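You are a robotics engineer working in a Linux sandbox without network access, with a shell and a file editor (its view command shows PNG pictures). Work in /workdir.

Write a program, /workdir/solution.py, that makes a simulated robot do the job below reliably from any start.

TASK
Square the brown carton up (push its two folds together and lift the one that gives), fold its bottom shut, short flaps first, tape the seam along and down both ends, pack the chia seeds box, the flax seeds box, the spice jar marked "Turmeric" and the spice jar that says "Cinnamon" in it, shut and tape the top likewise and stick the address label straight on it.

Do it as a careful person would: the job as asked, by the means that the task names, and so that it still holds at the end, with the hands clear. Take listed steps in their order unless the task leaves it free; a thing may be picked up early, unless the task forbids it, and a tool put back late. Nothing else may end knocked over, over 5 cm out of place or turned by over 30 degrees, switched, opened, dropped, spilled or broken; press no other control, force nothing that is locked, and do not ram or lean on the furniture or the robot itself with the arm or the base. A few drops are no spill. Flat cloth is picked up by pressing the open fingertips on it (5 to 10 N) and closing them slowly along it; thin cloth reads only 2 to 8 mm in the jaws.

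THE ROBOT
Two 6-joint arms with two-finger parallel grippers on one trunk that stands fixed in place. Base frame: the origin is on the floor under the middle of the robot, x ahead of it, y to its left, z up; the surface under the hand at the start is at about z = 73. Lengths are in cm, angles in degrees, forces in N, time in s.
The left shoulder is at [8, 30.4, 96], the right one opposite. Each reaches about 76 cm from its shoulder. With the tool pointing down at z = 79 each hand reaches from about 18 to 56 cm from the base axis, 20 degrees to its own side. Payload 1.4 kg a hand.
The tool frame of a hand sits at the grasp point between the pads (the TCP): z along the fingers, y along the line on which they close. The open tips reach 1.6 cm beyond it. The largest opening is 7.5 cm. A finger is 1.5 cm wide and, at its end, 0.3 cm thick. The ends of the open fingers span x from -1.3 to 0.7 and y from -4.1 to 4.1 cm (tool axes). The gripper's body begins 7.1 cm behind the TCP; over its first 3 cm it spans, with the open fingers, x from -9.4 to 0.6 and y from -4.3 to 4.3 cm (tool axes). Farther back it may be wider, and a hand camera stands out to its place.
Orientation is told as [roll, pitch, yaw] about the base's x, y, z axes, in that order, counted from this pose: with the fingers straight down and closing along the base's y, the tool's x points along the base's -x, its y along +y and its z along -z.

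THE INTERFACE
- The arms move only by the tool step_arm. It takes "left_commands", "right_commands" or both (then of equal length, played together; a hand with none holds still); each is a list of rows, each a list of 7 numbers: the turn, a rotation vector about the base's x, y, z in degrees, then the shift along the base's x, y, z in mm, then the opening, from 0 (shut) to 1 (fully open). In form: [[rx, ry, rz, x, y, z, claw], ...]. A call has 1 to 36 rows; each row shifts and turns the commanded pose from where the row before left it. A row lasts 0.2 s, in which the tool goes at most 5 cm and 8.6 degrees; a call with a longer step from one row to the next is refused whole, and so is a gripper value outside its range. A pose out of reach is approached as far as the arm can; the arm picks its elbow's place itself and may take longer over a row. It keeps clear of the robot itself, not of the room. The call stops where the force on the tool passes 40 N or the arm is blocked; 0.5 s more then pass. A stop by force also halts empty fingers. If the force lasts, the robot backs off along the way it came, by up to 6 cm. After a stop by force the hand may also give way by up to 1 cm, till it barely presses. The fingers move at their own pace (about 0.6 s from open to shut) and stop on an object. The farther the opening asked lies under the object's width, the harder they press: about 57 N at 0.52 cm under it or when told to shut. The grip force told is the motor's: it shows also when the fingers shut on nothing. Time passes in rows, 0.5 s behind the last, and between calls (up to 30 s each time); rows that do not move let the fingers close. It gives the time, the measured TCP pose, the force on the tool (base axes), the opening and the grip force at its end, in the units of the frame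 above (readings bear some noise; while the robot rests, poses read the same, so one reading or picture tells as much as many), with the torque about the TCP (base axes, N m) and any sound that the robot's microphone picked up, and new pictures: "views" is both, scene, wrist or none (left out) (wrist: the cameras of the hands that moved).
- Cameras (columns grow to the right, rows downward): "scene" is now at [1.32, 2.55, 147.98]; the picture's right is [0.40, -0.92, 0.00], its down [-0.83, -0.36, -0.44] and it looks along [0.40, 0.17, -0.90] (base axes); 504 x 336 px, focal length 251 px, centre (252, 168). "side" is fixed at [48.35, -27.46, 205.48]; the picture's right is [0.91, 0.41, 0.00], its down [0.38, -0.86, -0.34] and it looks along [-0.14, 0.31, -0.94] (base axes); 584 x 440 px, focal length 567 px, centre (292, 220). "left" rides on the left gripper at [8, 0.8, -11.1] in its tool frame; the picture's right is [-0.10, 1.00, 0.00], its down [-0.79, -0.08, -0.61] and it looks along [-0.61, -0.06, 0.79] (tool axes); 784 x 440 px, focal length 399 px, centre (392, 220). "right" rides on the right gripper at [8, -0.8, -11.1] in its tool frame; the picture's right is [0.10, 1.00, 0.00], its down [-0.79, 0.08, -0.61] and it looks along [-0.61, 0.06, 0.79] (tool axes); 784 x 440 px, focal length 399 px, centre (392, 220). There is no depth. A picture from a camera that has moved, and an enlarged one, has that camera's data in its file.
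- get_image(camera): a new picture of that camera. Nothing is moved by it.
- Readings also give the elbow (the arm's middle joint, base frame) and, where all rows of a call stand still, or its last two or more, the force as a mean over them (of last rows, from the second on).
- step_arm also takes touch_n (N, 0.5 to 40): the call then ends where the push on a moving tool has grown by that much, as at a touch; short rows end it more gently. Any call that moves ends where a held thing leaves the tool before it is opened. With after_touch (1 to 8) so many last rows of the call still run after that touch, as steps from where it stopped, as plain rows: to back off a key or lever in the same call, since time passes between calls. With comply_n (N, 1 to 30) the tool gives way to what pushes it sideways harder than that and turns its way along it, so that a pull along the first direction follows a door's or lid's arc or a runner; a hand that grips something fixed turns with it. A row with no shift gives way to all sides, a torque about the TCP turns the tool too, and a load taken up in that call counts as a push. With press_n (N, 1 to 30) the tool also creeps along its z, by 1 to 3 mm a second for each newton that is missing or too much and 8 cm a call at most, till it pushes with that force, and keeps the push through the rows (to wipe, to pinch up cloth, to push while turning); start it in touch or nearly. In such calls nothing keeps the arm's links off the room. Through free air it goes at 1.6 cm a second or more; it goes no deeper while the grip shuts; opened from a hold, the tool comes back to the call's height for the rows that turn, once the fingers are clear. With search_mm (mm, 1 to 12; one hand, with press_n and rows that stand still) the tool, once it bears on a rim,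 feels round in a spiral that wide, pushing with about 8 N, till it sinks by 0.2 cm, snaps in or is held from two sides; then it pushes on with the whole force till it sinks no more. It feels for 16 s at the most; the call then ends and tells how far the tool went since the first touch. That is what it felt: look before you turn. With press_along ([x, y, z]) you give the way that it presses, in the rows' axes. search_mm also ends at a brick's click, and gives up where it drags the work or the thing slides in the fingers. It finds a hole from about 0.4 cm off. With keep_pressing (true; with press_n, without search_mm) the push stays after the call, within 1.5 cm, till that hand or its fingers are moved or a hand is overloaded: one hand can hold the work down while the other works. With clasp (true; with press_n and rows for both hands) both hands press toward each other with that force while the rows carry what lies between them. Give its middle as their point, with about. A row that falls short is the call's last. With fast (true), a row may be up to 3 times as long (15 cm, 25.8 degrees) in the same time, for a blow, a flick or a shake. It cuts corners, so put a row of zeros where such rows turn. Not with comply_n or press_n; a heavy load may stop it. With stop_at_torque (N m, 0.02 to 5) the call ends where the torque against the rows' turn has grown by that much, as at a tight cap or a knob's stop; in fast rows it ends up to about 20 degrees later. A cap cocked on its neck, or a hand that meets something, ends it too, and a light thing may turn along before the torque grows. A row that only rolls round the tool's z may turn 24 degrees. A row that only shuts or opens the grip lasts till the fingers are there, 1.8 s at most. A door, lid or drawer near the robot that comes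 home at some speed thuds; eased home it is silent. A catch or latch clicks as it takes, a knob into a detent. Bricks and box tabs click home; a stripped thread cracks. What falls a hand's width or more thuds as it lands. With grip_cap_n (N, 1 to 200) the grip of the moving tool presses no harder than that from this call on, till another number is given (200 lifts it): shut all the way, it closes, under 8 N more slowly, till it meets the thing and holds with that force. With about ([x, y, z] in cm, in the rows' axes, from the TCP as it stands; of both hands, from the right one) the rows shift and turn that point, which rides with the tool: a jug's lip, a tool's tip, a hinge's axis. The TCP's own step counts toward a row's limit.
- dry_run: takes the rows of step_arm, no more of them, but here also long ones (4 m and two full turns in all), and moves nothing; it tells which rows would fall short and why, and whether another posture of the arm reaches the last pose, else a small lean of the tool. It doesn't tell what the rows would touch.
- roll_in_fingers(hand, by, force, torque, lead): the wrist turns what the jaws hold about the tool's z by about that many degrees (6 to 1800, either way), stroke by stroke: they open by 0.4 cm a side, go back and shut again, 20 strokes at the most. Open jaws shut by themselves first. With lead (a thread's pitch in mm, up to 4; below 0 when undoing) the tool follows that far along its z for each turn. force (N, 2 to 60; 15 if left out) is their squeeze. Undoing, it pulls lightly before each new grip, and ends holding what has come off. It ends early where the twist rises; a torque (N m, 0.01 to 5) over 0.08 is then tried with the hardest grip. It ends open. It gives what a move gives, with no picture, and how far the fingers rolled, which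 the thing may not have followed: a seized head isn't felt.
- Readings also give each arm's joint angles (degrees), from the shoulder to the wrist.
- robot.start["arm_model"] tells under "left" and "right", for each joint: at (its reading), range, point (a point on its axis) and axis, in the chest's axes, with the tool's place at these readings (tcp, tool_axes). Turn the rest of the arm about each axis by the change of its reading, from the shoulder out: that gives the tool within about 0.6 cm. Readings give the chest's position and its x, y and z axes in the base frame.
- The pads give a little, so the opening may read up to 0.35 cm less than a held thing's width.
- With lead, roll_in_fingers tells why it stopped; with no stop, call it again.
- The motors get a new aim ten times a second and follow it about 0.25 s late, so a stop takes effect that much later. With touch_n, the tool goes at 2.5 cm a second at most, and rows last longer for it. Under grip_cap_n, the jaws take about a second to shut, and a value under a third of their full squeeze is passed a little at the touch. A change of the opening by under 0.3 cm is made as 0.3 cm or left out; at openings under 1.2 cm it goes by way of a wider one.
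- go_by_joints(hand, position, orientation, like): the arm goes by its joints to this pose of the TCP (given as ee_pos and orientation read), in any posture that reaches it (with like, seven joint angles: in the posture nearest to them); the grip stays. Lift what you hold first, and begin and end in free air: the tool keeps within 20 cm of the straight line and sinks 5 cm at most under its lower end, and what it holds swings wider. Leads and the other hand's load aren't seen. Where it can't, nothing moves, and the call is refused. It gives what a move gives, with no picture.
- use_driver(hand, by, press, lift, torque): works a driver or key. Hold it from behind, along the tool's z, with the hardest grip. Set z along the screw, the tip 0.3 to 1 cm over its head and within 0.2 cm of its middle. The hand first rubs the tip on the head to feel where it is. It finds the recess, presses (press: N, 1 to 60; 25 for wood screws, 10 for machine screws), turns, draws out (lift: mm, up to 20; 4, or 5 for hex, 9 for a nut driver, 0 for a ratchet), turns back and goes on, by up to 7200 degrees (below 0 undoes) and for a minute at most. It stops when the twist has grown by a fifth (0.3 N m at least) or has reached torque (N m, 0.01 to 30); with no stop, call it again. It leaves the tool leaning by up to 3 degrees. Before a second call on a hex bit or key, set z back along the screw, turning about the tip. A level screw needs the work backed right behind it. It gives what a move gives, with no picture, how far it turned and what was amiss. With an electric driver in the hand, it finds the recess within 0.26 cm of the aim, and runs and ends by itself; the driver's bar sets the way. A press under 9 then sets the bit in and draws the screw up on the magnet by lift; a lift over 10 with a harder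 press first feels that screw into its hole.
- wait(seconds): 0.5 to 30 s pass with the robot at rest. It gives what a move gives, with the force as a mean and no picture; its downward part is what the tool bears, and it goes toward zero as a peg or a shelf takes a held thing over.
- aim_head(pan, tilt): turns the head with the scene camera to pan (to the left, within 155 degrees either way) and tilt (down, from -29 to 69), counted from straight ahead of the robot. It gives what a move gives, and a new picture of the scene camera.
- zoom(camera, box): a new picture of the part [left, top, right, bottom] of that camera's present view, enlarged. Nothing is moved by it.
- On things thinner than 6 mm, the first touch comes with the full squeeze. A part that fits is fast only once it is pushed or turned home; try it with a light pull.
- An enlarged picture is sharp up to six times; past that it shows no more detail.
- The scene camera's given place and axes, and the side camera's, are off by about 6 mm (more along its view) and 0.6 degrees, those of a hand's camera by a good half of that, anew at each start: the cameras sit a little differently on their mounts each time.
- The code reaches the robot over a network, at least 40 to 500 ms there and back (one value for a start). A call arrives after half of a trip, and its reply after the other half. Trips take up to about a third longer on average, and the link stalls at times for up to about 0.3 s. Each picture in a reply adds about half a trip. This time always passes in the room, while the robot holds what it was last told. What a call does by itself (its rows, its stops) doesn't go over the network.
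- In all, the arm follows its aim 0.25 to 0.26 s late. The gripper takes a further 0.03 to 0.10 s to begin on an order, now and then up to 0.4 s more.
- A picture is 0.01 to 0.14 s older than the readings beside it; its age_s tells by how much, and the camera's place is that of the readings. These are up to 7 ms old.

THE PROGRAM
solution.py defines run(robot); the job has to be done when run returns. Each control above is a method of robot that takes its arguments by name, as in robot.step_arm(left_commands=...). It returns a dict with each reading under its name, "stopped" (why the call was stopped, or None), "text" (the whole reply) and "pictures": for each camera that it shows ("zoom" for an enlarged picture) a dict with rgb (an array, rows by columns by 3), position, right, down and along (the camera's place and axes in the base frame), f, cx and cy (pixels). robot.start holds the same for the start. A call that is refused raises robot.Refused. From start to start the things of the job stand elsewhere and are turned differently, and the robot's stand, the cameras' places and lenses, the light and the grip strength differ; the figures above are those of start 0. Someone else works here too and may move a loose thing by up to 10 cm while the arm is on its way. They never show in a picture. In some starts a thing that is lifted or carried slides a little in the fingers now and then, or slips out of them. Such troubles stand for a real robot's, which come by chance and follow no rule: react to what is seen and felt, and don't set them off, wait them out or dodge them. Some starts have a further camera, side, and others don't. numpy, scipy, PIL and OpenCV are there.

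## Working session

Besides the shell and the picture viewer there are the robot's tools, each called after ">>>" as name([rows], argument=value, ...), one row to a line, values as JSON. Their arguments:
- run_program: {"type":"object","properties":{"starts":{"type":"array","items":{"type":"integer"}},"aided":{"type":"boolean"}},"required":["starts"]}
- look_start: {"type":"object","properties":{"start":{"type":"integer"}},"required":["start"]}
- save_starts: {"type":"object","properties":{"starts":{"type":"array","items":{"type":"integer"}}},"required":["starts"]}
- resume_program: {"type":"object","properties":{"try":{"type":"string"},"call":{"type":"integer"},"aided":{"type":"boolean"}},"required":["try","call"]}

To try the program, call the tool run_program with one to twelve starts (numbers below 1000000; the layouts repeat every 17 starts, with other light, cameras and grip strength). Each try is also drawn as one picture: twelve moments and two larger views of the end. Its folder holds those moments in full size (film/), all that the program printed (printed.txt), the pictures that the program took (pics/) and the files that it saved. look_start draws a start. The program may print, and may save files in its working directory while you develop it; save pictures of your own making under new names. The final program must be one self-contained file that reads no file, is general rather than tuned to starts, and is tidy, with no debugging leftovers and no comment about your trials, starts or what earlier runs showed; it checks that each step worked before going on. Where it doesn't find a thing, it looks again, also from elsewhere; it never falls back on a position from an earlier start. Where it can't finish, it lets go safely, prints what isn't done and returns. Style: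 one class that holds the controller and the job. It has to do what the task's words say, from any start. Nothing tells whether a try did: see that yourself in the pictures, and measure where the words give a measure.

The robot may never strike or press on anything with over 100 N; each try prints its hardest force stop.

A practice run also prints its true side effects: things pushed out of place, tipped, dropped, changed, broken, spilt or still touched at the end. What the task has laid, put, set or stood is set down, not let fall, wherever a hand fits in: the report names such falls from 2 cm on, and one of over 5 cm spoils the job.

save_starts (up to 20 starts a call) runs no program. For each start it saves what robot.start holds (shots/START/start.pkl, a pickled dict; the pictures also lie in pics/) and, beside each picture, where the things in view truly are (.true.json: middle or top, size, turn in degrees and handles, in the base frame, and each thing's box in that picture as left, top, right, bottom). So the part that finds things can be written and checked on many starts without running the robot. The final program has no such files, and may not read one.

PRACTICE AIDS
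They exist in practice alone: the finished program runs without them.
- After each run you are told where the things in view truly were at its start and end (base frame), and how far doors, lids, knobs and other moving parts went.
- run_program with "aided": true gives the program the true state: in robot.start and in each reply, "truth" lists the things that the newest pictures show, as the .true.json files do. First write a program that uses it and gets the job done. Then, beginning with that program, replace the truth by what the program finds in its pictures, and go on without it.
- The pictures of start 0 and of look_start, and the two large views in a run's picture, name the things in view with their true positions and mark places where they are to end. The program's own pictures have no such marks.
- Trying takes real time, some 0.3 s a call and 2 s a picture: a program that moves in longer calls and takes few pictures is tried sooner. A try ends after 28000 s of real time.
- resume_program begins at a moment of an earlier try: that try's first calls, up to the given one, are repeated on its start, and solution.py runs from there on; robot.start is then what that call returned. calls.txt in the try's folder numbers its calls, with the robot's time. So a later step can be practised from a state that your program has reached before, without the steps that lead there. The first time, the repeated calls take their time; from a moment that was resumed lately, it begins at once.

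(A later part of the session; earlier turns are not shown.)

```bash
cd /workdir && cat > /tmp/m.py <<'E'
exec(open('tools/restore.py').read().split("if __name__=='__main__':\n  for")[0])
b=restore('083_start81',65); b.verbose=True
b.carton=lying_carton(52,-9,-80,72)
here=np.r_[apply(b.carton['frame'],carton_middle(b.carton))[:2],-80]
try: b.drag_carton(np.linspace(here,(49,-18,-93),13))
except Trouble: b.why(6)
E
./py /tmp/m.py
```

```text
  drag the carton ok 15/120  why left #113 1.00: margin 40@1 q=[ 59.  49. 107.  -7. 111. -77.] jump 7 room 1.4@1 (solid 1.4 ball 18/63 at [38. -6. 79.] box [43. -3. 80.] [6.3 0.2 3.2]) z=[ 0.57 -0.21 -0.79] x=[0.58 0.79 0.21]
  why right #104 -0.53: margin -3@0 q=[ 10.  41. 158. -68.  75. 118.] jump 9 room -2.4@14 (solid -2.3 ball 52/63 at [ 18. -31.  91.] box [-6.  0. 85.] [23.6 43.   4.8]) z=[ 0.67  0.37 -0.64] x=[-0.    0.87  0.5 ]
  why right #102 -0.62: margin 5@0 q=[  5.  30. 147. -30.  66. 110.] jump 11 room -0.7@13 (solid -0.7 ball 26/63 at [ 37. -27.  77.] box [ 41. -27.  79.] [6.3 0.2 3.2]) z=[ 0.45  0.45 -0.77] x=[-0.    0.87  0.5 ]
  why right #104 -0.53: margin -3@0 q=[ 10.  41. 158. -68.  75. 118.] jump 9 room -2.4@14 (solid -2.3 ball 52/63 at [ 18. -31.  91.] box [-6.  0. 85.] [23.6 43.   4.8]) z=[ 0.67  0.37 -0.64] x=[-0.    0.87  0.5 ]
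  why right #102 -0.62: margin 5@0 q=[  5.  30. 147. -30.  66. 110.] jump 11 room -0.7@13 (solid -0.7 ball 26/63 at [ 37. -27.  77.] box [ 41. -27.  79.] [6.3 0.2 3.2]) z=[ 0.45  0.45 -0.77] x=[-0.    0.87  0.5 ]
  why right #26 -0.64: margin 3@13 q=[   8.   26.  145.  -11.   63. -118.] jump 12 room -0.8@14 (solid 0.9 ball 39/63 at [ 35. -23.  86.] box [ 41. -20.  86.] [8.8 0.2 3.2]) z=[ 0.24  0.49 -0.84] x=[ 0.69 -0.7  -0.21]
  why right #101 -0.78: margin 13@0 q=[  3.  31. 134.  -3.  62. 102.] jump 10 room -0.9@3 (solid -0.9 ball 26/63 at [ 42. -23.  77.] box [ 45. -22.  79.] [6.3 0.2 3.2]) z=[ 0.24  0.49 -0.84] x=[-0.    0.87  0.5 ]
  why right #58 -0.86: margin 17@14 q=[ 10.  15. 158. -35.  72. -18.] jump 13 room -1.0@1 (solid -1.0 ball 31/63 at [ 43. -16.  85.] box [ 45. -14.  86.] [8.8 0.2 3.2]) z=[ 0.57  0.41 -0.71] x=[-0.58 -0.41 -0.7 ]
  why right #59 -0.90: margin 12@14 q=[ 12.  18. 164. -51.  77. -15.] jump 13 room -1.1@13 (solid -1.1 ball 30/63 at [ 39. -23.  85.] box [ 41. -20.  86.] [8.8 0.2 3.2]) z=[ 0.67  0.37 -0.64] x=[-0.53 -0.38 -0.76]
```

```bash
cd /workdir && cat > /tmp/e.py <<'E'
from tools.ed import sub
s=open('src/g_open.py').read()
a=s.index("    def drag_carton"); b=s.index("    def fold_tip")
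s=s[:a]+'''    def slide_carton(self, ways, opening, force, change):
        """Presses fingertips on the carton at the second pose of their ways and takes it along to the last but one."""
        for hand, way in ways.items():
            self.travel(hand, way[0], opening, hold=0)
        self.confirm_carton()
        pushes = {}
        for hand, way in ways.items():
            heading = np.gradient(way[1:-1, :3, 3], axis=0)
            heading /= np.linalg.norm(heading, axis=1, keepdims=True) + .1
            pushes[hand] = [way[1], pushing(way[1], -force * Z),
                            *(pushing(frame, force * (.3 * ahead - Z)) for frame, ahead in zip(way[2:-1], heading[1:])),
                            pushing(way[-2], -force * Z), way[-2], way[-1]]
        self.follow(pushes, step=1.3)
        self.carton = moved(self.carton, change * (1, 1, 0), change[2])

    def drag_carton(self, places):
        """Slides the flat or shut carton's middle through places (x, y, yaw) under a fingertip of each hand."""
        top = max(corners(solid)[:, 2].max() for solid in carton_solids(self.carton)[::3])
        level, spread, force = (TABLE + 2 * BOARD, 9.5, 5) if self.carton['skew'] <= 50 else (top, 5.3, 4)
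        places = np.concatenate([places[:1], places, places[-1:]])
        frames = standing(*(places - (0, 0, places[[0, -1], 2].mean())).T, level)
        roll, lean, slant = grid(np.arange(0, 360, 45), [15, 30], [0, .25, .5, .9])
        ways, other = {}, ()
        for hand, side in SIDE.items():
            tips = apply(frames, spread * side * Y)
            tips[[0, -1], 2] = top + 4
            grips = tool(np.column_stack([slant, -side * sin(lean), -cos(lean)]), X, np.zeros(3)) @ turn(Z, roll)
            ways[hand] = self.choose('drag the carton', hand, shift(tips) @ grips[:, None], self.obstacles(['carton', 'table']),
                                     (lean - 15) / 40 + slant, opening=0, other=other)
            other = self.along(hand, ways[hand], 0)
        self.slide_carton(ways, 0, force, places[-1] - places[0])

    def tow_carton(self, places):
        """Slides the open tube, which would shear under a push from above, with the left fingertips on its lowest flap."""
        frames = standing(*places[[0, *range(len(places)), -1]].T) @ np.linalg.inv(standing(*places[0])) @ self.carton['frame']
        place, lean, heading, side = grid([-4.5, -2, 1], [24, 30, 36, 44], [0, 15, 30], [1, -1])
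        grips = tool(-np.outer(sin(lean), Z) - np.outer(cos(lean), Y), np.outer(side, Z), np.zeros(3))
        spots = np.outer(place, X) - WIDTH / 2 * Y + np.outer(HEIGHT / 2 + FLAP - 1 - 2.2 * sin(heading), Z)
        ways = frames @ (shift(spots) @ turn(Y, -heading) @ grips)[:, None]
        ways[:, [0, -1]] = shift(2.5 * (Z - X)) @ ways[:, [0, -1]]
        panels = moving_panels([dict(self.carton, frame=frame) for frame in frames])
        around = self.obstacles(['carton', 'table']) + [panel for (_, wall), panel in panels.items() if wall != NEAR]
        way = self.choose('drag the carton', 'left', ways, around, abs(place) / 15 + heading / 60, opening=4.4)
        self.slide_carton({'left': way}, 4.4, 9, places[-1] - places[0])

'''+s[b:]
s=s.replace('''            self.drag_carton(way[:max(2, np.cumprod(abs(way[:, 2] - here[2]) < 70).sum())])
''','''            slide = self.tow_carton if soft and self.carton['skew'] > 50 else self.drag_carton
            slide(way[:max(2, np.cumprod(abs(way[:, 2] - here[2]) < 70).sum())])
''')
open('src/g_open.py','w').write(s)
E
PYTHONPATH=. python3 /tmp/e.py; cat > /tmp/m.py <<'E'
exec(open('tools/restore.py').read().split("if __name__=='__main__':\n  for")[0])
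b=restore('083_start81',65); b.verbose=True
b.carton=lying_carton(52,-9,-80,72)
here=np.r_[apply(b.carton['frame'],carton_middle(b.carton))[:2],-80]
try: b.tow_carton(np.linspace(here,(49,-18,-93),13))
except Trouble: b.why(6)
for y in (-9,-20):
  for x in (42,45,48,51,53,55,58):
    o=[]
    for yaw in (-125,-110,-100,-90,-80,-72,-60):
        b=restore('083_start81',65); b.why=lambda *a,**k:None; b.slide_carton=lambda *a:None
        b.carton=lying_carton(x,y,yaw,72)
        here=np.r_[apply(b.carton['frame'],carton_middle(b.carton))[:2],yaw]
        try: b.tow_carton(np.linspace(here,(49,-18,-93),13)); o.append('%5.2f'%b.last_rate[-1].max())
        except Trouble: o.append('  .  ')
    print(y,x,*o)
E
./py /tmp/m.py
```

```text
  why left #61 -0.31: margin -1@13 q=[  69.   65.   73.   26.  121. -118.] jump 5 room 1.1@14 (solid 1.1 ball 50/63 at [ 22. -16.  88.] box [-6.  0. 85.] [23.6 43.   4.8]) z=[ 0.59 -0.03 -0.81] x=[ 0.81 -0.04  0.59]
  why left #55 -0.32: margin -2@13 q=[  68.   65.   70.   32.  115. -118.] jump 5 room 1.5@1 (solid 1.5 ball 49/63 at [ 43. -12.  89.] box [ 45. -14.  86.] [8.8 0.2 3.2]) z=[ 0.49  0.09 -0.87] x=[0.85 0.15 0.5 ]
  why left #61 -0.31: margin -1@13 q=[  69.   65.   73.   26.  121. -118.] jump 5 room 1.1@14 (solid 1.1 ball 50/63 at [ 22. -16.  88.] box [-6.  0. 85.] [23.6 43.   4.8]) z=[ 0.59 -0.03 -0.81] x=[ 0.81 -0.04  0.59]
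  why left #55 -0.32: margin -2@13 q=[  68.   65.   70.   32.  115. -118.] jump 5 room 1.5@1 (solid 1.5 ball 49/63 at [ 43. -12.  89.] box [ 45. -14.  86.] [8.8 0.2 3.2]) z=[ 0.49  0.09 -0.87] x=[0.85 0.15 0.5 ]
  why left #49 -0.38: margin -2@13 q=[  66.   66.   65.   38.  110. -119.] jump 6 room 1.3@1 (solid 1.3 ball 47/63 at [ 40. -12.  88.] box [ 45. -14.  86.] [8.8 0.2 3.2]) z=[ 0.4   0.07 -0.91] x=[0.9  0.16 0.41]
  why left #67 -0.39: margin -2@13 q=[  71.   67.   77.   17.  129. -119.] jump 5 room -0.4@14 (solid -0.4 ball 50/63 at [ 20. -16.  86.] box [-6.  0. 85.] [23.6 43.   4.8]) z=[ 0.69 -0.04 -0.72] x=[ 0.72 -0.04  0.69]
  why left #37 -0.52: margin -3@13 q=[  68.   60.   85.   18.  121. -120.] jump 5 room 1.3@14 (solid 1.3 ball 50/63 at [ 22. -13.  88.] box [-6.  0. 85.] [23.6 43.   4.8]) z=[ 0.59 -0.03 -0.81] x=[ 0.81 -0.04  0.59]
  why left #31 -0.53: margin -3@13 q=[  66.   60.   82.   25.  115. -120.] jump 5 room 1.5@1 (solid 1.5 ball 49/63 at [42. -9. 89.] box [ 45. -14.  86.] [8.8 0.2 3.2]) z=[ 0.49  0.09 -0.87] x=[0.85 0.15 0.5 ]
-9 42   .     .     .     .     .     .     .  
-9 45   .     .     .     .     .     .     .  
-9 48   .     .     .     .     .     .     .  
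-9 51   .     .     .     .     .     .     .  
-9 53   .     .     .     .     .     .     .  
-9 55   .     .     .     .     .     .     .  
-9 58   .     .     .     .     .     .     .  
-20 42   .     .     .     .     .     .     .  
-20 45   .     .     .     .     .     .     .  
-20 48   .     .     .     .     .     .     .  
-20 51   .     .     .     .     .     .     .  
-20 53   .     .     .     .     .     .     .  
-20 55   .     .     .     .     .     .     .  
-20 58   .     .     .     .     .     .     .  
```

```bash
cd /workdir && cat > /tmp/e.py <<'E'
from tools.ed import sub
s=open('src/g_open.py').read()
a=s.index("    def tow_carton"); b=s.index("    def fold_tip")
s=s[:a]+'''    def tow_carton(self, places):
        """Slides the open tube, which would shear under a push from above, with the left fingertips on its lowest flap."""
        motions = standing(*places[[0, *range(len(places)), -1]].T) @ np.linalg.inv(standing(*places[0]))
        spot = apply(self.carton['frame'], (0, -WIDTH / 2, HEIGHT / 2 + FLAP - 1.3))
        ways, cost = self.pin_poses([spot + 2.5 * (Z - X), *[spot] * len(places), spot + 2.5 * (Z - X)], [40, 36, 32, 27])
        panels = moving_panels([dict(self.carton, frame=motion @ self.carton['frame']) for motion in motions])
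        around = self.obstacles(['carton', 'table']) + [panel for (_, wall), panel in panels.items() if wall != NEAR]
        way = self.choose('drag the carton', 'left', motions @ ways, around, cost, opening=0)
        self.slide_carton({'left': way}, 9, places[-1] - places[0])

'''+s[b:]
s=s.replace("def slide_carton(self, ways, opening, force, change)","def slide_carton(self, ways, force, change)").replace("self.travel(hand, way[0], opening, hold=0)\n        self.confirm_carton()\n        pushes = {}","self.travel(hand, way[0], 0, hold=0)\n        self.confirm_carton()\n        pushes = {}").replace("self.slide_carton(ways, 0, force","self.slide_carton(ways, force")
open('src/g_open.py','w').write(s)
E
PYTHONPATH=. python3 /tmp/e.py; ./py /tmp/m.py | cut -c1-250
cat > dev/t1.py <<'E'
def run(robot):
    b = Dev(robot)
    b.carton = lying_carton(52.3, -9.5, -86.5, 78)
    for d in [(-3, 0, 0), (0, -6, 0), (0, 0, -12), (3, 0, 0), (0, 5, 12), (-2, -5, -12)]:
        here = np.r_[apply(b.carton['frame'], carton_middle(b.carton))[:2], yaw_of(b.carton['frame'])]
        b.tow_carton(np.linspace(here, here + d, 13)); b.park(); b.check_carton(skew=8)
        print(d, np.r_[apply(b.carton['frame'], carton_middle(b.carton))[:2], yaw_of(b.carton['frame'])] - here)
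E
./build dev/t1.py runs/083_start81/st_0065_00looktablover.pkl
```

```text
  drag the carton ok 15/20  why left #12 1.00: margin 50@0 q=[ 64.  54.  86.  13. 121. -29.] jump 6 room 2.7@13 (solid 2.7 ball 35/63 at [ 35. -18.  83.] box [ 41. -20.  86.] [8.8 0.2 3.2]) z=[ 0.61 -0.27 -0.74] x=[ 0.21  0.96 -0.19]
-9 42  1.00  0.96  0.85  0.87  0.87  0.87  0.60
-9 45  1.00  1.00  1.00  1.00  1.00  1.00  1.00
-9 48  1.00  1.00  1.00  1.00  1.00  1.00  1.00
-9 51  1.00  1.00  1.00  1.00  1.00  1.00  1.00
-9 53  1.00  1.00  1.00  1.00  1.00  1.00  1.00
-9 55  1.00  1.00  1.00  1.00  1.00  1.00  1.00
-9 58  1.00  1.00  1.00  1.00  1.00  1.00  0.54
-20 42  1.00  0.96  0.85  0.40  0.35  0.15   .  
-20 45  1.00  1.00  1.00  1.00  0.96  0.29   .  
-20 48  1.00  1.00  1.00  1.00  1.00   .     .  
-20 51  1.00  1.00  1.00  1.00  1.00   .     .  
-20 53  1.00  1.00  1.00  1.00  1.00   .     .  
-20 55  1.00  1.00  1.00  1.00  0.62   .     .  
-20 58  1.00  1.00  1.00  1.00   .     .     .  
```

>>> resume_program(try="083_start81", call=115, aided=true)

```text
start 81: the program ran to its end; ended at 532 s after 48 calls; force stops 0; side effects: none; picture: runs/085_start81/film.png
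truly, at the start (base frame, cm): brown carton middle [51.3, -6.9, 73.2], turned -70.0 degrees; chia seeds box middle [55.8, 38.9, 77.2], turned -172.0 degrees; brown carton inside top [47.3, -8.3, 79.8], turned -70.0 degrees; flax seeds box middle [45.1, 38.1, 77.2], turned 179.0 degrees; spice jar middle [55.0, 47.3, 77.0], turned -166.0 degrees; spice jar middle [44.5, 46.6, 77.0], turned 176.0 degrees; address label middle [51.3, 28.4, 81.0], turned -176.0 degrees; brown carton left bottom flap middle [43.1, -7.1, 73.8], turned to 0.0 degrees (shut 90.0, open 0.0); lid middle [44.5, 46.6, 79.9], turned 176.0 degrees; brown carton front bottom flap middle [43.6, -9.6, 73.2], turned to 0.0 degrees (shut 90.0, open 0.0); brown carton left wall middle [50.4, -4.5, 73.8], turned to 2.0 degrees (shut 90.0, open 0.0); lid middle [55.0, 47.3, 79.9], turned -166.0 degrees; brown carton left top flap middle [57.7, -1.9, 73.8], turned to 0.0 degrees (shut 90.0, open 0.0); brown carton back bottom flap middle [48.0, -21.8, 74.0], turned to 0.0 degrees (shut 90.0, open 0.0); label feeder middle [51.6, 24.6, 77.2], turned -176.0 degrees; brown carton front top flap middle [58.9, -4.1, 73.2], turned to 0.0 degrees (shut 90.0, open 0.0)
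truly, at the end (base frame, cm): brown carton middle [55.0, -11.5, 73.2], turned -83.0 degrees; chia seeds box middle [55.8, 38.9, 77.2], turned -172.0 degrees; flax seeds box middle [45.1, 38.1, 77.2], turned 179.0 degrees; spice jar middle [55.0, 47.3, 77.0], turned -166.0 degrees; spice jar middle [44.5, 46.6, 77.0], turned 176.0 degrees; address label middle [51.3, 28.4, 81.0], turned -176.0 degrees; lid middle [44.5, 46.6, 79.9], turned 176.0 degrees; parcel fittings tray middle [49.2, -45.0, 73.4], turned -86.0 degrees; red tape gun middle [49.0, -44.5, 76.4], turned 4.0 degrees; lid middle [55.0, 47.3, 79.9], turned -166.0 degrees
truly, parts that move: brown carton left bottom flap turns from 90 (shut) to 0 (open) degrees: 0 at the start, 0 to 0.4 on the way, 0.4 at the end; brown carton front bottom flap turns from 90 (shut) to 0 (open) degrees: 0 at the start, 0 to 0 on the way, -0 at the end; brown carton left wall turns from 90 (shut) to 0 (open) degrees: 2 at the start, 2 to 77.4 on the way, 74.1 at the end; brown carton left top flap turns from 90 (shut) to 0 (open) degrees: 0 at the start, 0 to 0 on the way, 0 at the end; brown carton back bottom flap turns from 90 (shut) to 0 (open) degrees: 0 at the start, 0 to 0 on the way, 0 at the end; brown carton front top flap turns from 90 (shut) to 0 (open) degrees: 0 at the start, 0 to 0 on the way, 0 at the end; brown carton back wall turns from 90 (shut) to 0 (open) degrees: 102.6 at the start, 102.6 to 105.9 on the way, 105.9 at the end; brown carton right bottom flap turns from 90 (shut) to 0 (open) degrees: 0 at the start, 0 to 0 on the way, 0 at the end
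   confirm carton 0.36 719
   overlap 0.97813076
  m q=1.34 at [50.8 -9.2 79.8] yaw -86.3 skew 77 up [ 0.  0.  0. -0.] [74]  C=[51.3, -8.8, 73.2] yaw -86.0 tilt 0
(-3, 0, 0) [-1.48  0.12  0.21]
   confirm carton 0.34 696
   overlap 0.9762953
  m q=1.33 at [ 52.  -12.5  79.8] yaw -82.5 skew 75 up [-0.  0.  0. -0.] [82]  C=[52.4, -12.1, 73.2] yaw -83.0 tilt 0
(0, -6, 0) [ 1.31 -3.47  3.81]
   confirm carton 0.34 696
   overlap 0.9695703
  m q=1.32 at [ 52.3 -12.2  79.8] yaw -83.4 skew 75 up [ 0.  0. -0.  0.] [90]  C=[52.7, -11.7, 73.2] yaw -83.0 tilt 0
(0, 0, -12) [ 0.24  0.38 -0.96]
   confirm carton 0.33 693
   overlap 0.97180426
  m q=1.33 at [ 54.7 -12.3  79.8] yaw -82.9 skew 75 up [0. 0. 0. 0.] [97]  C=[55.1, -11.9, 73.2] yaw -83.0 tilt 0
(3, 0, 0) [ 2.43 -0.2   0.51]
   confirm carton 0.33 690
   overlap 0.9679287
  m q=1.33 at [ 54.7 -11.3  79.8] yaw -84.1 skew 75 up [-0.  0. -0. -0.] [105]  C=[55.1, -10.9, 73.2] yaw -84.0 tilt 0
(0, 5, 12) [-0.03  0.96 -1.19]
   confirm carton 0.34 678
   overlap 0.9717288
  m q=1.33 at [ 54.7 -11.9  79.8] yaw -82.9 skew 75 up [-0.  0. -0.  0.] [113]  C=[55.0, -11.5, 73.2] yaw -83.0 tilt 0
(-2, -5, -12) [ 0.01 -0.57  1.21]
```

```bash
cd /workdir && grep -h -A6 "pinned" runs/083_start7*/log.txt runs/082_start5*/log.txt | grep " m q" | cut -c1-75 | head -40
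cat > dev/t1.py <<'E'
def run(robot):
    b = Dev(robot); b.note = lambda *a: None
    b.carton = lying_carton(52.3, -9.5, -86.5, 78)
    old = b.slide_carton
    for F, d in [(3, (-4, 0, 0)), (3, (0, -6, 0)), (3, (0, 6, 0)), (5, (0, -6, 0)), (5, (0, 6, 0)), (5, (4, 0, 0)), (5, (-4, 5, 0))]:
        b.slide_carton = lambda w, f, c: old(w, F, c)
        here = np.r_[apply(b.carton['frame'], carton_middle(b.carton))[:2], yaw_of(b.carton['frame'])]
        b.tow_carton(np.linspace(here, here + d, 13)); b.park(); b.check_carton(skew=8, turned=8)
        print(F, d, np.r_[apply(b.carton['frame'], carton_middle(b.carton))[:2], yaw_of(b.carton['frame'])] - here, b.carton['skew'])
E
./build dev/t1.py runs/083_start81/st_0065_00looktablover.pkl
```

```text
  m q=1.32 at [48.7 -8.7 79.8] yaw -92.1 skew 19 up [-0. -0. -0. -0.] [106]
  m q=1.37 at [ 49.2 -10.6  79.8] yaw -89.0 skew 89 up [ 0. -0. -0.  0.] [1
  m q=1.31 at [ 48.8 -12.4  79.8] yaw -89.5 skew 17 up [ 0.  0.  0. -0.] [1
  m q=1.33 at [ 49.4 -13.3  79.8] yaw -86.5 skew 86 up [ 0.  0. -0.  0.] [1
  m q=1.32 at [50.3 -5.6 79.8] yaw -90.4 skew 18 up [-0.  0. -0.  0.] [107]
  m q=1.33 at [50.8 -7.5 79.8] yaw -86.5 skew 87 up [-0.  0. -0. -0.] [120]
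  m q=1.34 at [ 48.5 -12.8  79.8] yaw -90.5 skew 19 up [0. 0. 0. 0.] [104] 
  m q=1.29 at [ 49.  -13.5  79.8] yaw -87.6 skew 90 up [0. 0. 0. 0.] [117] 
  m q=1.34 at [ 48.7 -18.9  79.8] yaw -93.2 skew 18 up [ 0. -0.  0.  0.] [1
  m q=1.33 at [ 49.2 -20.1  79.8] yaw -90.4 skew 88 up [-0. -0.  0.  0.] [1
  m q=1.38 at [47.7 -7.3 79.8] yaw -88.8 skew 19 up [-0.  0. -0.  0.] [103]
  m q=1.35 at [48.6 -9.1 79.8] yaw -85.9 skew 88 up [-0.  0. -0.  0.] [117]
  m q=1.33 at [45.6 -5.  79.8] yaw -88.2 skew 20 up [ 0.  0.  5. -0.] [121]
  m q=1.33 at [46.4 -6.  79.8] yaw -86.0 skew 88 up [-0.  0.  7. -0.] [135]
  m q=1.42 at [48.  -9.3 79.8] yaw -95.6 skew 19 up [-0. -0.  6. -0.] [105]
  m q=1.38 at [ 48.8 -10.8  79.8] yaw -93.2 skew 88 up [-0. -0.  8. -0.] [1
  m q=1.30 at [ 48.8 -12.3  79.8] yaw -89.2 skew 18 up [-0.  0.  4.  0.] [1
  m q=1.30 at [ 49.5 -13.5  79.8] yaw -85.3 skew 88 up [-0.  0.  5. -0.] [1
  m q=1.36 at [50.4 -5.9 79.8] yaw -87.7 skew 19 up [0. 0. 5. 0.] [104]  C=
  m q=1.31 at [51.4 -7.7 79.8] yaw -84.8 skew 88 up [0. 0. 6. 0.] [117]  C=
  m q=1.35 at [ 48.3 -12.4  79.8] yaw -92.4 skew 19 up [-0. -0.  7.  0.] [1
  m q=1.32 at [ 48.9 -13.8  79.8] yaw -89.7 skew 83 up [-0. -0.  3.  0.] [1
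  m q=1.34 at [ 50.1 -12.7  79.8] yaw -88.5 skew 18 up [-0. -0.  6.  0.] [1
  m q=1.34 at [ 50.4 -13.5  79.8] yaw -86.7 skew 81 up [ 0. -0.  2. -0.] [1
  m q=1.32 at [ 48.2 -13.1  79.8] yaw -90.0 skew 18 up [-0. -0.  6.  0.] [1
  m q=1.26 at [ 48.9 -13.9  79.8] yaw -87.7 skew 90 up [-0.  0.  7. -0.] [1
```

>>> resume_program(try="083_start81", call=115, aided=true)

```text
start 81: the program ran to its end; ended at 552 s after 49 calls; force stops 0; side effects: none; picture: runs/086_start81/film.png
truly, at the start (base frame, cm): brown carton middle [51.3, -6.9, 73.2], turned -70.0 degrees; chia seeds box middle [55.8, 38.9, 77.2], turned -172.0 degrees; brown carton inside top [47.3, -8.3, 79.8], turned -70.0 degrees; flax seeds box middle [45.1, 38.1, 77.2], turned 179.0 degrees; spice jar middle [55.0, 47.3, 77.0], turned -166.0 degrees; spice jar middle [44.5, 46.6, 77.0], turned 176.0 degrees; address label middle [51.3, 28.4, 81.0], turned -176.0 degrees; brown carton left bottom flap middle [43.1, -7.1, 73.8], turned to 0.0 degrees (shut 90.0, open 0.0); lid middle [44.5, 46.6, 79.9], turned 176.0 degrees; brown carton front bottom flap middle [43.6, -9.6, 73.2], turned to 0.0 degrees (shut 90.0, open 0.0); brown carton left wall middle [50.4, -4.5, 73.8], turned to 2.0 degrees (shut 90.0, open 0.0); lid middle [55.0, 47.3, 79.9], turned -166.0 degrees; brown carton left top flap middle [57.7, -1.9, 73.8], turned to 0.0 degrees (shut 90.0, open 0.0); brown carton back bottom flap middle [48.0, -21.8, 74.0], turned to 0.0 degrees (shut 90.0, open 0.0); label feeder middle [51.6, 24.6, 77.2], turned -176.0 degrees; brown carton front top flap middle [58.9, -4.1, 73.2], turned to 0.0 degrees (shut 90.0, open 0.0)
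truly, at the end (base frame, cm): brown carton middle [54.1, -5.6, 73.2], turned -90.0 degrees; chia seeds box middle [55.8, 38.9, 77.2], turned -172.0 degrees; flax seeds box middle [45.1, 38.1, 77.2], turned 179.0 degrees; spice jar middle [55.0, 47.3, 77.0], turned -166.0 degrees; spice jar middle [44.5, 46.6, 77.0], turned 176.0 degrees; address label middle [51.3, 28.4, 81.0], turned -176.0 degrees; lid middle [44.5, 46.6, 79.9], turned 176.0 degrees; parcel fittings tray middle [49.2, -45.0, 73.4], turned -86.0 degrees; red tape gun middle [49.0, -44.5, 76.4], turned 4.0 degrees; lid middle [55.0, 47.3, 79.9], turned -166.0 degrees
truly, parts that move: brown carton left bottom flap turns from 90 (shut) to 0 (open) degrees: 0 at the start, 0 to 0.4 on the way, 0.4 at the end; brown carton front bottom flap turns from 90 (shut) to 0 (open) degrees: 0 at the start, 0 to 0 on the way, -0 at the end; brown carton left wall turns from 90 (shut) to 0 (open) degrees: 2 at the start, 2 to 77.4 on the way, 72.4 at the end; brown carton left top flap turns from 90 (shut) to 0 (open) degrees: 0 at the start, 0 to 0 on the way, 0 at the end; brown carton back bottom flap turns from 90 (shut) to 0 (open) degrees: 0 at the start, 0 to 0 on the way, 0 at the end; brown carton front top flap turns from 90 (shut) to 0 (open) degrees: 0 at the start, 0 to 0 on the way, 0 at the end; brown carton back wall turns from 90 (shut) to 0 (open) degrees: 102.6 at the start, 102.6 to 107.6 on the way, 107.6 at the end; brown carton right bottom flap turns from 90 (shut) to 0 (open) degrees: 0 at the start, 0 to 0 on the way, 0 at the end
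3 (-4, 0, 0) [-2.38  0.1   0.39] 76.4742903374738
3 (0, -6, 0) [ 1.26 -3.46  6.54] 75.22777424351183
3 (0, 6, 0) [ 0.32  3.37 -6.13] 74.47611634163266
5 (0, -6, 0) [ 1.17 -3.42  4.7 ] 73.9074728006935
5 (0, 6, 0) [ 0.16  3.58 -4.71] 73.31806257081124
5 (4, 0, 0) [ 3.57 -0.4   0.15] 72.97554380655212
5 (-4, 5, 0) [-2.84  3.17 -4.05] 72.63434397208012
```

```bash
cd /workdir && cat > /tmp/m.py <<'E'
exec(open('tools/restore.py').read().split("if __name__=='__main__':\n  for")[0])
for x,y,yaw in (49,-9,-72),(49,-20,-72),(54,-9,-80),(54,-20,-80),(49,-9,-110),(43,-12,-90):
    b=restore('083_start81',65); w=b.why; b.why=lambda *a,**k:w(1)
    b.carton=lying_carton(x,y,yaw,72); print(x,y,yaw)
    try: b.overbend()
    except Trouble as e: print(e)
E
./py /tmp/m.py | cut -c1-260
```

```text
49 -9 -72
49 -20 -72
  why left #12 -1.91: margin -14@0 q=[ 73.  89.  14.  51. 126. -15.] jump 5 room -0.1@2 (solid -0.1 ball 58/63 at [17.  3. 95.] box [-6.  0. 85.] [23.6 43.   4.8]) z=[ 0.68 -0.17 -0.71] x=[-0.06  0.96 -0.28]
found no way to hold the carton down
54 -9 -80
  why right #4 -1.15: margin -8@0 q=[  8.  69.  14.  96. 109.  87.] jump 14 room -2.6@13 (solid 5.9 ball 60/63 at [ 20. -25. 100.] box [-6.  0. 85.] [23.6 43.   4.8]) z=[ 0.06 -0.33 -0.94] x=[-0.16  0.93 -0.33]
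found no way to push the fold
54 -20 -80
  why right #4 -0.66: margin -4@0 q=[ -5.  69.  14.  92. 108.  74.] jump 24 room 3.3@0 (solid 6.9 ball 60/63 at [ 20. -31. 101.] box [-6.  0. 85.] [23.6 43.   4.8]) z=[ 0.06 -0.33 -0.94] x=[-0.16  0.93 -0.33]
found no way to push the fold
49 -9 -110
  why right #0 -0.88: margin -6@13 q=[ 10.  33. 104.  35.  75. 121.] jump 9 room 6.8@13 (solid 12.9 ball 60/63 at [ 15. -28. 107.] box [-6.  0. 85.] [23.6 43.   4.8]) z=[ 0.1   0.27 -0.96] x=[0.33 0.9  0.29]
found no way to push the fold
43 -12 -90
  why left #11 -0.56: margin 56@14 q=[ 75.  54.  80.  23. 115. -24.] jump 5 room -0.7@0 (solid -0.7 ball 50/63 at [ 19. -13.  92.] box [-6.  0. 85.] [23.6 43.   4.8]) z=[ 0.51 -0.24 -0.82] x=[ 0.13  0.97 -0.21]
found no way to hold the carton down
```

```bash
cd /workdir && cat > /tmp/e.py <<'E'
from tools.ed import sub
s=open('src/g_open.py').read()
a=s.index("    def align_carton"); b=s.index("    def fold_tip")
s=s[:a]+'''    def align_carton(self):
        """Brings the lying carton to where the arms can work on it, with the flaps of its free end towards the robot."""
        flat, soft = self.carton['skew'] < 9, self.carton['lower'].min() < 80
        if soft and self.carton['skew'] > 50:
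            self.tow_carton()
            return
        half = (LENGTH + WIDTH * abs(cos(self.carton['skew']))) / 2
        u, v = grid(np.linspace(-1, 1, 11), np.linspace(-1, 1, 9))
        rim = np.column_stack([u * half, v * (HEIGHT / 2 + FLAP), 0 * u])[np.maximum(abs(u), abs(v)) == 1]
        fingers = np.array([(half + 2, side * 4.2, 0) for side in (1, -1)])

        def awkwardness(places):
            x, y, yaw = places.T
            beyond = 2 * np.maximum(abs(x - 49) - 2.7, 0) + np.maximum(abs(wrap(yaw + 95)) - 10, 0) + np.maximum(abs(y + 17) - 15, 0)
            room = self.floor_room(places, np.vstack([rim, fingers]))
            return beyond + (abs(x - 48) / 2 + abs(y + 19) / 8 + abs(wrap(yaw + 95)) / 6 + np.interp(room, (-9, .2, 1.5), (30, 1, 0))
                             + 2 * np.maximum(self.table_edge + 12.8 - x, 0)) * (1 if flat else .1)

        places = np.column_stack(grid(np.arange(44, 55, 1.), np.arange(-32, -5, .5), np.arange(-103, -84, 4.)))
        goal = places[awkwardness(places).argmin()]
        for attempt in range(6):
            frame = self.carton['frame']
            here = np.r_[apply(frame, carton_middle(self.carton))[:2], goal[2] + wrap(yaw_of(frame) - goal[2])]
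            if np.diff(awkwardness(np.array([goal, here]))) < 1.8 + .5 * attempt:
                return
            share = np.linspace(0, 1, 13)[:, None]
            bends = np.column_stack(grid(np.arange(-6, 7, 1.5), np.arange(-6, 7, 1.5), [-20, 0, 20]))[:, None]
            ways = here + (goal - here) * share + bends * np.sin(np.pi * share)**.5
            room = np.minimum(self.floor_room(ways[:, 1:-1], rim), 1.5).mean(1)
            way = ways[np.argmax(room - np.linalg.norm(bends[:, 0] * (1, 1, .2), axis=1) / 40)]
            self.drag_carton(way[:max(2, np.cumprod(abs(way[:, 2] - here[2]) < 70).sum())])
            self.park()
            if flat:
                self.find_flat_carton(self.overview())
            else:
                self.check_carton(skew=8 * soft)
        raise Trouble('could not lay the carton straight')

    def slide_carton(self, ways, force):
        """Presses fingertips on the carton at the second pose of their ways and takes it along to the last but one."""
        for hand, way in ways.items():
            self.travel(hand, way[0], 0, hold=0)
        self.confirm_carton()
        pushes = {}
        for hand, way in ways.items():
            heading = np.gradient(way[1:-1, :3, 3], axis=0)
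            heading /= np.linalg.norm(heading, axis=1, keepdims=True) + .1
            pushes[hand] = [way[1], pushing(way[1], -force * Z),
                            *(pushing(frame, force * (.3 * ahead - Z)) for frame, ahead in zip(way[2:-1], heading[1:])),
                            pushing(way[-2], -force * Z), way[-2], way[-1]]
        self.follow(pushes, step=1.3)

    def drag_carton(self, places):
        """Slides the flat or shut carton's middle through places (x, y, yaw) under a fingertip of each hand."""
        top = max(corners(solid)[:, 2].max() for solid in carton_solids(self.carton)[::3])
        level, spread, force = (TABLE + 2 * BOARD, 9.5, 5) if self.carton['skew'] <= 50 else (top, 5.3, 4)
        places = np.concatenate([places[:1], places, places[-1:]])
        frames = standing(*(places - (0, 0, places[[0, -1], 2].mean())).T, level)
        roll, lean, slant = grid(np.arange(0, 360, 45), [15, 30], [0, .25, .5, .9])
        ways, other = {}, ()
        for hand, side in SIDE.items():
            tips = apply(frames, spread * side * Y)
            tips[[0, -1], 2] = top + 4
            grips = tool(np.column_stack([slant, -side * sin(lean), -cos(lean)]), X, np.zeros(3)) @ turn(Z, roll)
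            ways[hand] = self.choose('drag the carton', hand, shift(tips) @ grips[:, None], self.obstacles(['carton', 'table']),
                                     (lean - 15) / 40 + slant, opening=0, other=other)
            other = self.along(hand, ways[hand], 0)
        self.slide_carton(ways, force)
        change = places[-1] - places[0]
        self.carton = moved(self.carton, change * (1, 1, 0), change[2])

    def tow_carton(self):
        """Pulls the open tube into reach by its lowest flap, as it would shear under a push from above.

        It trails the fingertips, so a pull to the side also turns it.
        """
        for _ in range(3):
            (x, y), yaw = self.carton['frame'][:2, 3], yaw_of(self.carton['frame'])
            if 44.7 < x < 52.7 and -27 < y < -2 and -104 < yaw < -79:
                return
            aside = np.clip(np.clip(wrap(yaw + 90), -8, 8), -22 - y, -3 - y)
            offsets = np.outer([0, 0, .25, .5, .75, 1, 1], (1.3 * (49 - x), aside, 0))
            spots = apply(self.carton['frame'], (0, -WIDTH / 2, HEIGHT / 2 + FLAP - 1.3)) + offsets
            spots[[0, -1]] += 2.5 * (Z - X)
            panels = moving_panels([moved(self.carton, offset) for offset in offsets])
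            around = self.obstacles(['carton', 'table']) + [panel for (_, wall), panel in panels.items() if wall != NEAR]
            ways, cost = self.pin_poses(spots, [40, 36, 32, 27])
            self.slide_carton({'left': self.choose('tow the carton', 'left', ways, around, cost, opening=0)}, 3.5)
            self.carton = moved(self.carton, .65 * offsets[-1], -aside)
            self.check_carton(skew=8)

'''+s[b:]
open('src/g_open.py','w').write(s)
sub('h_carry.py','''            for hand, wall in itertools.product(SIDE, [uppermost(self.carton)] if lying(self.carton) else (NEAR, FAR)):''','''            for hand, wall in itertools.product(SIDE, (NEAR, FAR)):''')
sub('h_carry.py','"""Leads the carton by one of its long flaps','"""Leads the standing carton by one of its long flaps')
E
PYTHONPATH=. python3 /tmp/e.py; for s in 82 71 72; do echo == $s; grep -n -B7 -A4 "did not shut" runs/083_start$s/log.txt | grep -v "confirm\|overlap\|roll" | cut -c1-220 | head -24; done; grep -n "def flute_angle" -A32 src/b_vision.py
```

```text
== 82
36-  m q=1.29 at [ 47.8 -20.1  84.3] yaw -49.3 skew 89 up [42. 87. 36. 89.] [226]  C=[42.1, -24.0, 84.4] yaw -49.0 tilt 90 frontB=42
37-[226] 04foldlongbottflap t=654 real=773 cpu=63
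40-   gun [-0.37 -0.03  0.03 -0.06 -0.29 -0.05] 0.49
41-[256] in ['tape_shut', 'tape_seam', 'hold_long_flaps']
42:   TROUBLE the long flaps did not shut
43-  SEARCH q=1.30 at [ 47.8 -20.4  84.3] yaw -49.0 skew 89 up [50. 87. 51. 89.] [277]  C=[42.1, -24.4, 84.4] yaw -49.0 tilt 90 frontB=50
45-   gun [-0.37 -0.05  0.09 -0.48 -0.34 -0.27] 0.49
--
110-  m q=1.32 at [ 46.8 -20.5  78.2] yaw -51.9 skew 90 up [41. 86. 40. 90.] [517]  C=[51.5, -15.9, 78.0] yaw -52.0 tilt 90 backT=41
111-[517] 13foldlongtopflap t=1407 real=1688 cpu=117
113-   gun [-0.35 -0.14 -0.16 -0.3  -0.24  0.29] 0.44
114-[535] in ['tape_shut', 'tape_seam', 'hold_long_flaps']
115:   TROUBLE the long flaps did not shut
116-  SEARCH q=1.34 at [ 46.7 -20.4  78.2] yaw -51.7 skew 90 up [48. 88. 51. 88.] [556]  backT=50
118-   gun [-0.4  -0.02  0.05 -0.46 -0.39 -0.06] 0.47
119-[573] in ['tape_shut', 'tape_seam', 'hold_long_flaps']
120:   TROUBLE the long flaps did not shut
121-  SEARCH q=1.33 at [ 46.7 -20.4  78.2] yaw -51.5 skew 90 up [50. 88. 53. 88.] [594]  backT=51
123-   gun [-0.31 -0.11 -0.09 -0.64 -0.37  0.04] 0.46
124-[611] in ['tape_shut', 'tape_seam', 'hold_long_flaps']
125:   TROUBLE the long flaps did not shut
126-  SEARCH q=1.33 at [ 46.7 -20.4  78.2] yaw -51.5 skew 90 up [50. 88. 53. 88.] [632]  backT=52
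128-   gun [-0.31 -0.14 -0.11 -0.39 -0.31  0.07] 0.47
129-[649] in ['tape_shut', 'tape_seam', 'hold_long_flaps']
== 71
36-  m q=1.31 at [ 47.4 -18.4  84.3] yaw -48.2 skew 88 up [42. 88. 33. 89.] [226]  C=[41.9, -23.2, 84.4] yaw -49.0 tilt 90 frontB=42
37-[226] 04foldlongbottflap t=616 real=741 cpu=62
40-   gun [ 0.9  -0.15 -0.59  0.03 -0.14 -0.13] 0.53
41-[257] in ['tape_shut', 'tape_seam', 'hold_long_flaps']
42:   TROUBLE the long flaps did not shut
43-  SEARCH q=1.32 at [ 47.4 -18.7  84.3] yaw -49.9 skew 89 up [49. 88. 50. 88.] [278]  C=[41.7, -23.5, 84.4] yaw -50.0 tilt 90 frontB=50
45-   gun [ 0.99 -0.15 -0.56  0.05 -0.36 -0.3 ] 0.55
--
116-  m q=1.28 at [ 46.7 -19.   78.2] yaw -49.2 skew 90 up [41. 87. 41. 89.] [537]  C=[51.3, -15.1, 78.0] yaw -50.0 tilt 90 backT=41
117-[537] 13foldlongtopflap t=1366 real=1654 cpu=118
119-   gun [ 0.85 -0.09 -0.5  -0.16  0.01 -0.21] 0.51
120-[556] in ['tape_shut', 'tape_seam', 'hold_long_flaps']
121:   TROUBLE the long flaps did not shut
122-  SEARCH q=1.30 at [ 46.7 -19.   78.2] yaw -49.1 skew 90 up [50. 87. 52. 89.] [577]  backT=50
124-   gun [ 0.86 -0.1  -0.49 -0.34 -0.29 -0.26] 0.52
125-[595] in ['tape_shut', 'tape_seam', 'hold_long_flaps']
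126:   TROUBLE the long flaps did not shut
127-  SEARCH q=1.31 at [ 46.7 -19.   78.2] yaw -49.1 skew 90 up [51. 87. 53. 89.] [616]  backT=51
129-   gun [ 0.86  0.05 -0.29 -0.34 -0.31 -0.17] 0.49
130-[634] in ['tape_shut', 'tape_seam', 'hold_long_flaps']
131:   TROUBLE the long flaps did not shut
132-  SEARCH q=1.31 at [ 46.7 -19.   78.2] yaw -49.1 skew 90 up [51. 87. 53. 89.] [655]  backT=52
134-   gun [ 0.92 -0.05 -0.43 -0.34 -0.37 -0.13] 0.51
== 72
111-  m q=1.26 at [ 46.5 -18.9  78.2] yaw -48.2 skew 91 up [42. 87. 41. 90.] [490]  C=[50.7, -14.8, 78.0] yaw -48.0 tilt 90 backT=42
112-[490] 13foldlongtopflap t=1356 real=1572 cpu=94
114-   gun [-0.03 -0.15 -0.18 -0.25  0.63 -0.47] 0.46
115-[508] in ['tape_shut', 'tape_seam', 'hold_long_flaps']
116:   TROUBLE the long flaps did not shut
117-  SEARCH q=1.32 at [ 46.4 -18.8  78.2] yaw -48.2 skew 90 up [50. 87. 51. 90.] [528]  backT=50
119-   gun [-0.05 -0.11 -0.2   0.14 -2.14 -0.12] 0.39
165:def flute_angle(picture, carton, wall):
166-    """The angle of an upper long flap at which the flutes of its cut edge show; None if they show at none."""
167-    angles, places = np.arange(-50., 71), np.arange(-8.5, 8.5, .13)
168-    pixels = project(picture, apply(flap_frame(carton, wall, angles), np.outer(places, X) + (0, -BOARD / 2, FLAP)))
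169-    changes = np.diff(tones(sample(picture['rgb'], pixels))[..., 0]).clip(-.3, .3)
170-    free = sample(uncovered(picture), pixels)[:, 1:]
171-    clearness = abs(changes * free @ np.exp(2j * np.pi * places[1:] / FLUTE)) / (free.sum(1) + 15)
172-    return angles[clearness.argmax()] if clearness.max() > .025 else None
173-
174-
175-def shrunk(picture, factor):
176-    size = np.array(picture['rgb'].shape[1::-1]) // factor
177-    images = {key: cv2.resize(picture[key][:size[1] * factor, :size[0] * factor], tuple(size), interpolation=cv2.INTER_AREA)
178-              for key in ('rgb', 'likeness')}
179-    return dict(picture, **images, **{key: picture[key] / factor for key in ('f', 'cx', 'cy')})
180-
181-
182-def table_grid(low, high, pitch, height):
183-    return np.stack(np.meshgrid(np.arange(low[0], high[0], pitch), np.arange(low[1], high[1], pitch), height,
184-                                indexing='ij'), -1)[:, :, 0]
185-
186-
187-def top_view(picture, points):
188-    """The tones that a picture shows at a grid of points; NaN where it does not show them."""
189-    depth = (points - picture['position']) @ picture['along']
190-    pixels = np.where(depth[..., None] > 1, project(picture, points), -9).clip(-9, 9999)
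191-    size = (points[1, 0, 0] - points[0, 0, 0]) * picture['f'] / np.median(abs(depth))
192-    image = tones(sample(cv2.GaussianBlur(picture['rgb'], (0, 0), max(.3, .4 * size)), pixels))
193-    image[sample(uncovered(picture), pixels) < .99] = np.nan
194-    return image
195-
196-
197-def grain(image):
```

```bash
cd /workdir && cat tools/data.py | head -60; cat S.py | head -60; sed -n '533,536p' runs/083_start82/calls.txt; ls runs/083_start82/pics | sed -n '1,5p'; ls runs/083_start82/*.pkl
```

```text
from S import *
import re
def samples(run):
    """(bot, picture, logged fit, truth text) for each logged measurement of the carton"""
    calls=[l.split()[-1] for l in open(f'runs/{run}/calls.txt')]
    Z_=sorted(int(f.split('/')[-1].split('_')[0]) for f in glob.glob(f'runs/{run}/pics/*_zoom.png'))
    zi=np.cumsum([c=='zoom' for c in calls])-1
    sts=sorted(int(f.split('st_')[-1][:4]) for f in glob.glob(f'runs/{run}/st_*'))
    for l in open(f'runs/{run}/log.txt'):
        m=re.match(r'\s+(m|SEARCH) q=(\S+) at \[(.*?)\] yaw (\S+) skew (\S+) up \[(.*?)\] \[(\d+)\](.*)',l)
        if not m: continue
        n=int(m[7]); k=n-2; N=[]
        while calls[k]=='zoom': N.insert(0,Z_[zi[k]]); k-=1
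        if not N: continue
        st=max(s for s in sts if s<=n or s==sts[0]); b=bot(run,st); stage=sts.index(max([s for s in sts if s<n] or sts[:1]))+1
        p=np.array(m[3].split(),float); yaw=float(m[4]); lying=abs(p[2]-79.85)<.3
        f=shift(p)@turn(Z,yaw)@(turn(X,90) if lying else np.eye(4))
        b.carton=dict(frame=f,skew=float(m[5]),upper=np.array(m[6].split(),float),lower=np.full(4,90.*(stage>=6 and (lying or p[2]<80))))
        yield b,mosaic(run,N,b),dict(run=run,call=n,q=float(m[2]),kind=m[1],truth=m[8],stage=stage)
def pic(run, call):
    calls=[l.split()[-1] for l in open(f'runs/{run}/calls.txt')]
    Z_=sorted(int(f.split('/')[-1].split('_')[0]) for f in glob.glob(f'runs/{run}/pics/*_zoom.png'))
    zi=np.cumsum([c=='zoom' for c in calls])-1
    k=call-1; N=[]
    while calls[k]=='zoom': N.insert(0,Z_[zi[k]]); k-=1
    return mosaic(run,N)['rgb']
"""from S import * : the program's code for offline work"""
import glob as _g, sys as _s
_src=''.join(open(f).read() for f in sorted(_g.glob('/workdir/src/[a-y]_*.py')))+'\n\nSTATE=None\n'+open('/workdir/dev/wrap.py').read()
open('/tmp/S_src.py','w').write(_src)
exec(compile(_src,'/tmp/S_src.py','exec'))
import glob, json, os, sys
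from PIL import Image
def loadpic(f):
    d=json.load(open(f.replace('.png','.json')))
    d={k:(np.array(v) if isinstance(v,list) else v) for k,v in d.items()}
    d['rgb']=np.array(Image.open(f).convert('RGB')); return d
def sheet(ims,cols,scale=1,out='/workdir/view/a.png'):
    ims=[cv2.resize(i,None,fx=scale,fy=scale,interpolation=cv2.INTER_AREA if scale<1 else cv2.INTER_CUBIC) for i in ims]
    ims=[i if i.ndim==3 else np.dstack([i]*3) for i in ims]
    h=max(i.shape[0] for i in ims); w=max(i.shape[1] for i in ims); rows=-(-len(ims)//cols)
    M=np.zeros((h*rows,w*cols,3),np.uint8)
    for k,i in enumerate(ims): M[k//cols*h:k//cols*h+i.shape[0],k%cols*w:k%cols*w+i.shape[1]]=i
    Image.fromarray(M).save(out)
def label(im,t): 
    im=np.ascontiguousarray(im); cv2.putText(im,str(t),(3,22),0,.8,(0,0,0),4); cv2.putText(im,str(t),(3,22),0,.8,(255,255,0),2); return im
if os.path.exists('/workdir/view/a.png'): os.remove('/workdir/view/a.png')
def truth(s):
    T={}
    for f in glob.glob(f'/workdir/shots/{s%17}/pics/*.true.json'):
        for t in json.load(open(f))['things']:
            if t not in T.setdefault(t['name'],[]) and all(t.get('centre')!=u.get('centre') for u in T[t['name']]): T[t['name']].append(t)
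    return T
def latest(s,name): return fetch(sorted(glob.glob(f'/workdir/runs/*_start{s}/{name}.pkl'))[-1])
def draw(pic,model,values,im=None,col=(0,255,255),crop=3):
    im=pic['rgb'].copy() if im is None else im; edges,solids=model(np.array(values,float))
    P=np.concatenate([np.linspace(a,b,max(2,int(np.linalg.norm(b-a)/.45))) for a,b in edges])
    P=P[~hidden(pic['position'],P,solids+pic.get('solids',[]),pic.get('balls'))]; uv=project(pic,P)
    for u,v in uv:
        if 0<=u<im.shape[1]-1 and 0<=v<im.shape[0]-1: im[int(round(v)),int(round(u))]=col; 
    if crop is None: return im
    m=crop*pic['f']/80; lo=np.maximum(uv.min(0)-m,0).astype(int); hi=(uv.max(0)+m).astype(int)
    return im[lo[1]:hi[1],lo[0]:hi[0]]
class Still:
    def __init__(s,start): s.start=pickle.load(open(f'/workdir/shots/{start%17}/start.pkl','rb'))
def mosaic(run, numbers, b=None):
    """stitches stored zoom tiles (picture numbers) as photo() does"""
    T=[loadpic(f'/workdir/runs/{run}/pics/{n:03d}_zoom.png') for n in numbers]
    cx=max(t['cx'] for t in T); cy=max(t['cy'] for t in T); h,w=T[0]['rgb'].shape[:2]
    O=[(int(round(cx-t['cx'])),int(round(cy-t['cy']))) for t in T]
    im=np.full((max(o[1] for o in O)+h,max(o[0] for o in O)+w,3),np.nan,np.float32)
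    for t,(l,u) in zip(T,O):
        part=t['rgb'].astype(np.float32); win=im[u:u+h,l:l+w]; sh=(win.max(-1)<245)&(part.max(-1)<245)
        win[:]=part*win[sh].sum(0)/part[sh].sum(0) if sh.sum()>50 else part
    im*=min(1.6,235/np.percentile(im,99.5)); p=dict(T[0],rgb=im.clip(0,255).astype(np.uint8),cx=cx,cy=cy)
    return seen_from(p,camera_pose(p)@b.head_error) if b else p
def bot(run, call):
    b=Dev(Still(0)); d=fetch(glob.glob(f'/workdir/runs/{run}/st_{call:04d}*')[0]); b.__dict__.update(d); return b
533 1451.3 s step_arm
534 1452.4 s step_arm
535 1452.7 s zoom
536 1455.4 s step_arm
000_left.json
000_left.png
000_right.json
000_right.png
000_scene.json
runs/083_start82/end.pkl
runs/083_start82/st_0067_00looktablover.pkl
runs/083_start82/st_0121_01squaup.pkl
runs/083_start82/st_0135_02stanbottup.pkl
runs/083_start82/st_0178_03foldshorbottflap.pkl
runs/083_start82/st_0226_04foldlongbottflap.pkl
runs/083_start82/st_0324_05tapebott.pkl
runs/083_start82/st_0335_06tipover.pkl
runs/083_start82/st_0349_07stanupri.pkl
runs/083_start82/st_0388_08packchiaseedbox.pkl
runs/083_start82/st_0410_09packflaxseedbox.pkl
runs/083_start82/st_0431_10packturmjar.pkl
runs/083_start82/st_0453_11packcinnjar.pkl
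runs/083_start82/st_0466_12foldshortopflap.pkl
runs/083_start82/st_0517_13foldlongtopflap.pkl
```

```bash
cd /workdir && cat > /tmp/v.py <<'E'
from tools.data import *
def mos(run,call,b):
    calls=[l.split()[-1] for l in open(f'runs/{run}/calls.txt')]
    Z_=sorted(int(f.split('/')[-1].split('_')[0]) for f in glob.glob(f'runs/{run}/pics/*_zoom.png'))
    zi=np.cumsum([c=='zoom' for c in calls])-1
    k=call-1; N=[]
    while calls[k]=='zoom': N.insert(0,Z_[zi[k]]); k-=1
    return mosaic(run,N,b)
ims=[]
for run,st,call in ('083_start82',517,535),('083_start82',226,256),('083_start71',537,556),('083_start72',490,508):
    b=bot(run,st); p=mos(run,call,b); carton=b.carton; im=p['rgb'].copy()
    for wall in NEAR,FAR:
        angles, places = np.arange(-50., 71), np.arange(-8.5, 8.5, .13)
        pixels = project(p, apply(flap_frame(carton, wall, angles), np.outer(places, X) + (0, -BOARD / 2, FLAP)))
        changes = np.diff(tones(sample(p['rgb'], pixels))[..., 0]).clip(-.3, .3)
        cl = abs(changes @ np.exp(2j * np.pi * places[1:] / FLUTE)) / (len(places) + 15)
        k=cl.argmax(); print(run,call,wall,angles[k],cl[k].round(3))
        for u,v in pixels[k][[0,1,2,-3,-2,-1]]: cv2.circle(im,(int(u),int(v)),1,(255,0,0) if wall else (0,255,0))
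    c=project(p,carton_top(carton)[None,:3,3])[0].astype(int)
    ims.append(im[max(c[1]-130,0):c[1]+130,max(c[0]-150,0):c[0]+150])
sheet(ims,2,2)
E
./py /tmp/v.py
```

```text
083_start82 535 0 63.0 0.011
083_start82 535 2 31.0 0.023
083_start82 256 0 16.0 0.009
083_start82 256 2 20.0 0.019
083_start71 556 0 54.0 0.013
083_start71 556 2 43.0 0.017
083_start72 508 0 30.0 0.011
083_start72 508 2 40.0 0.02
```

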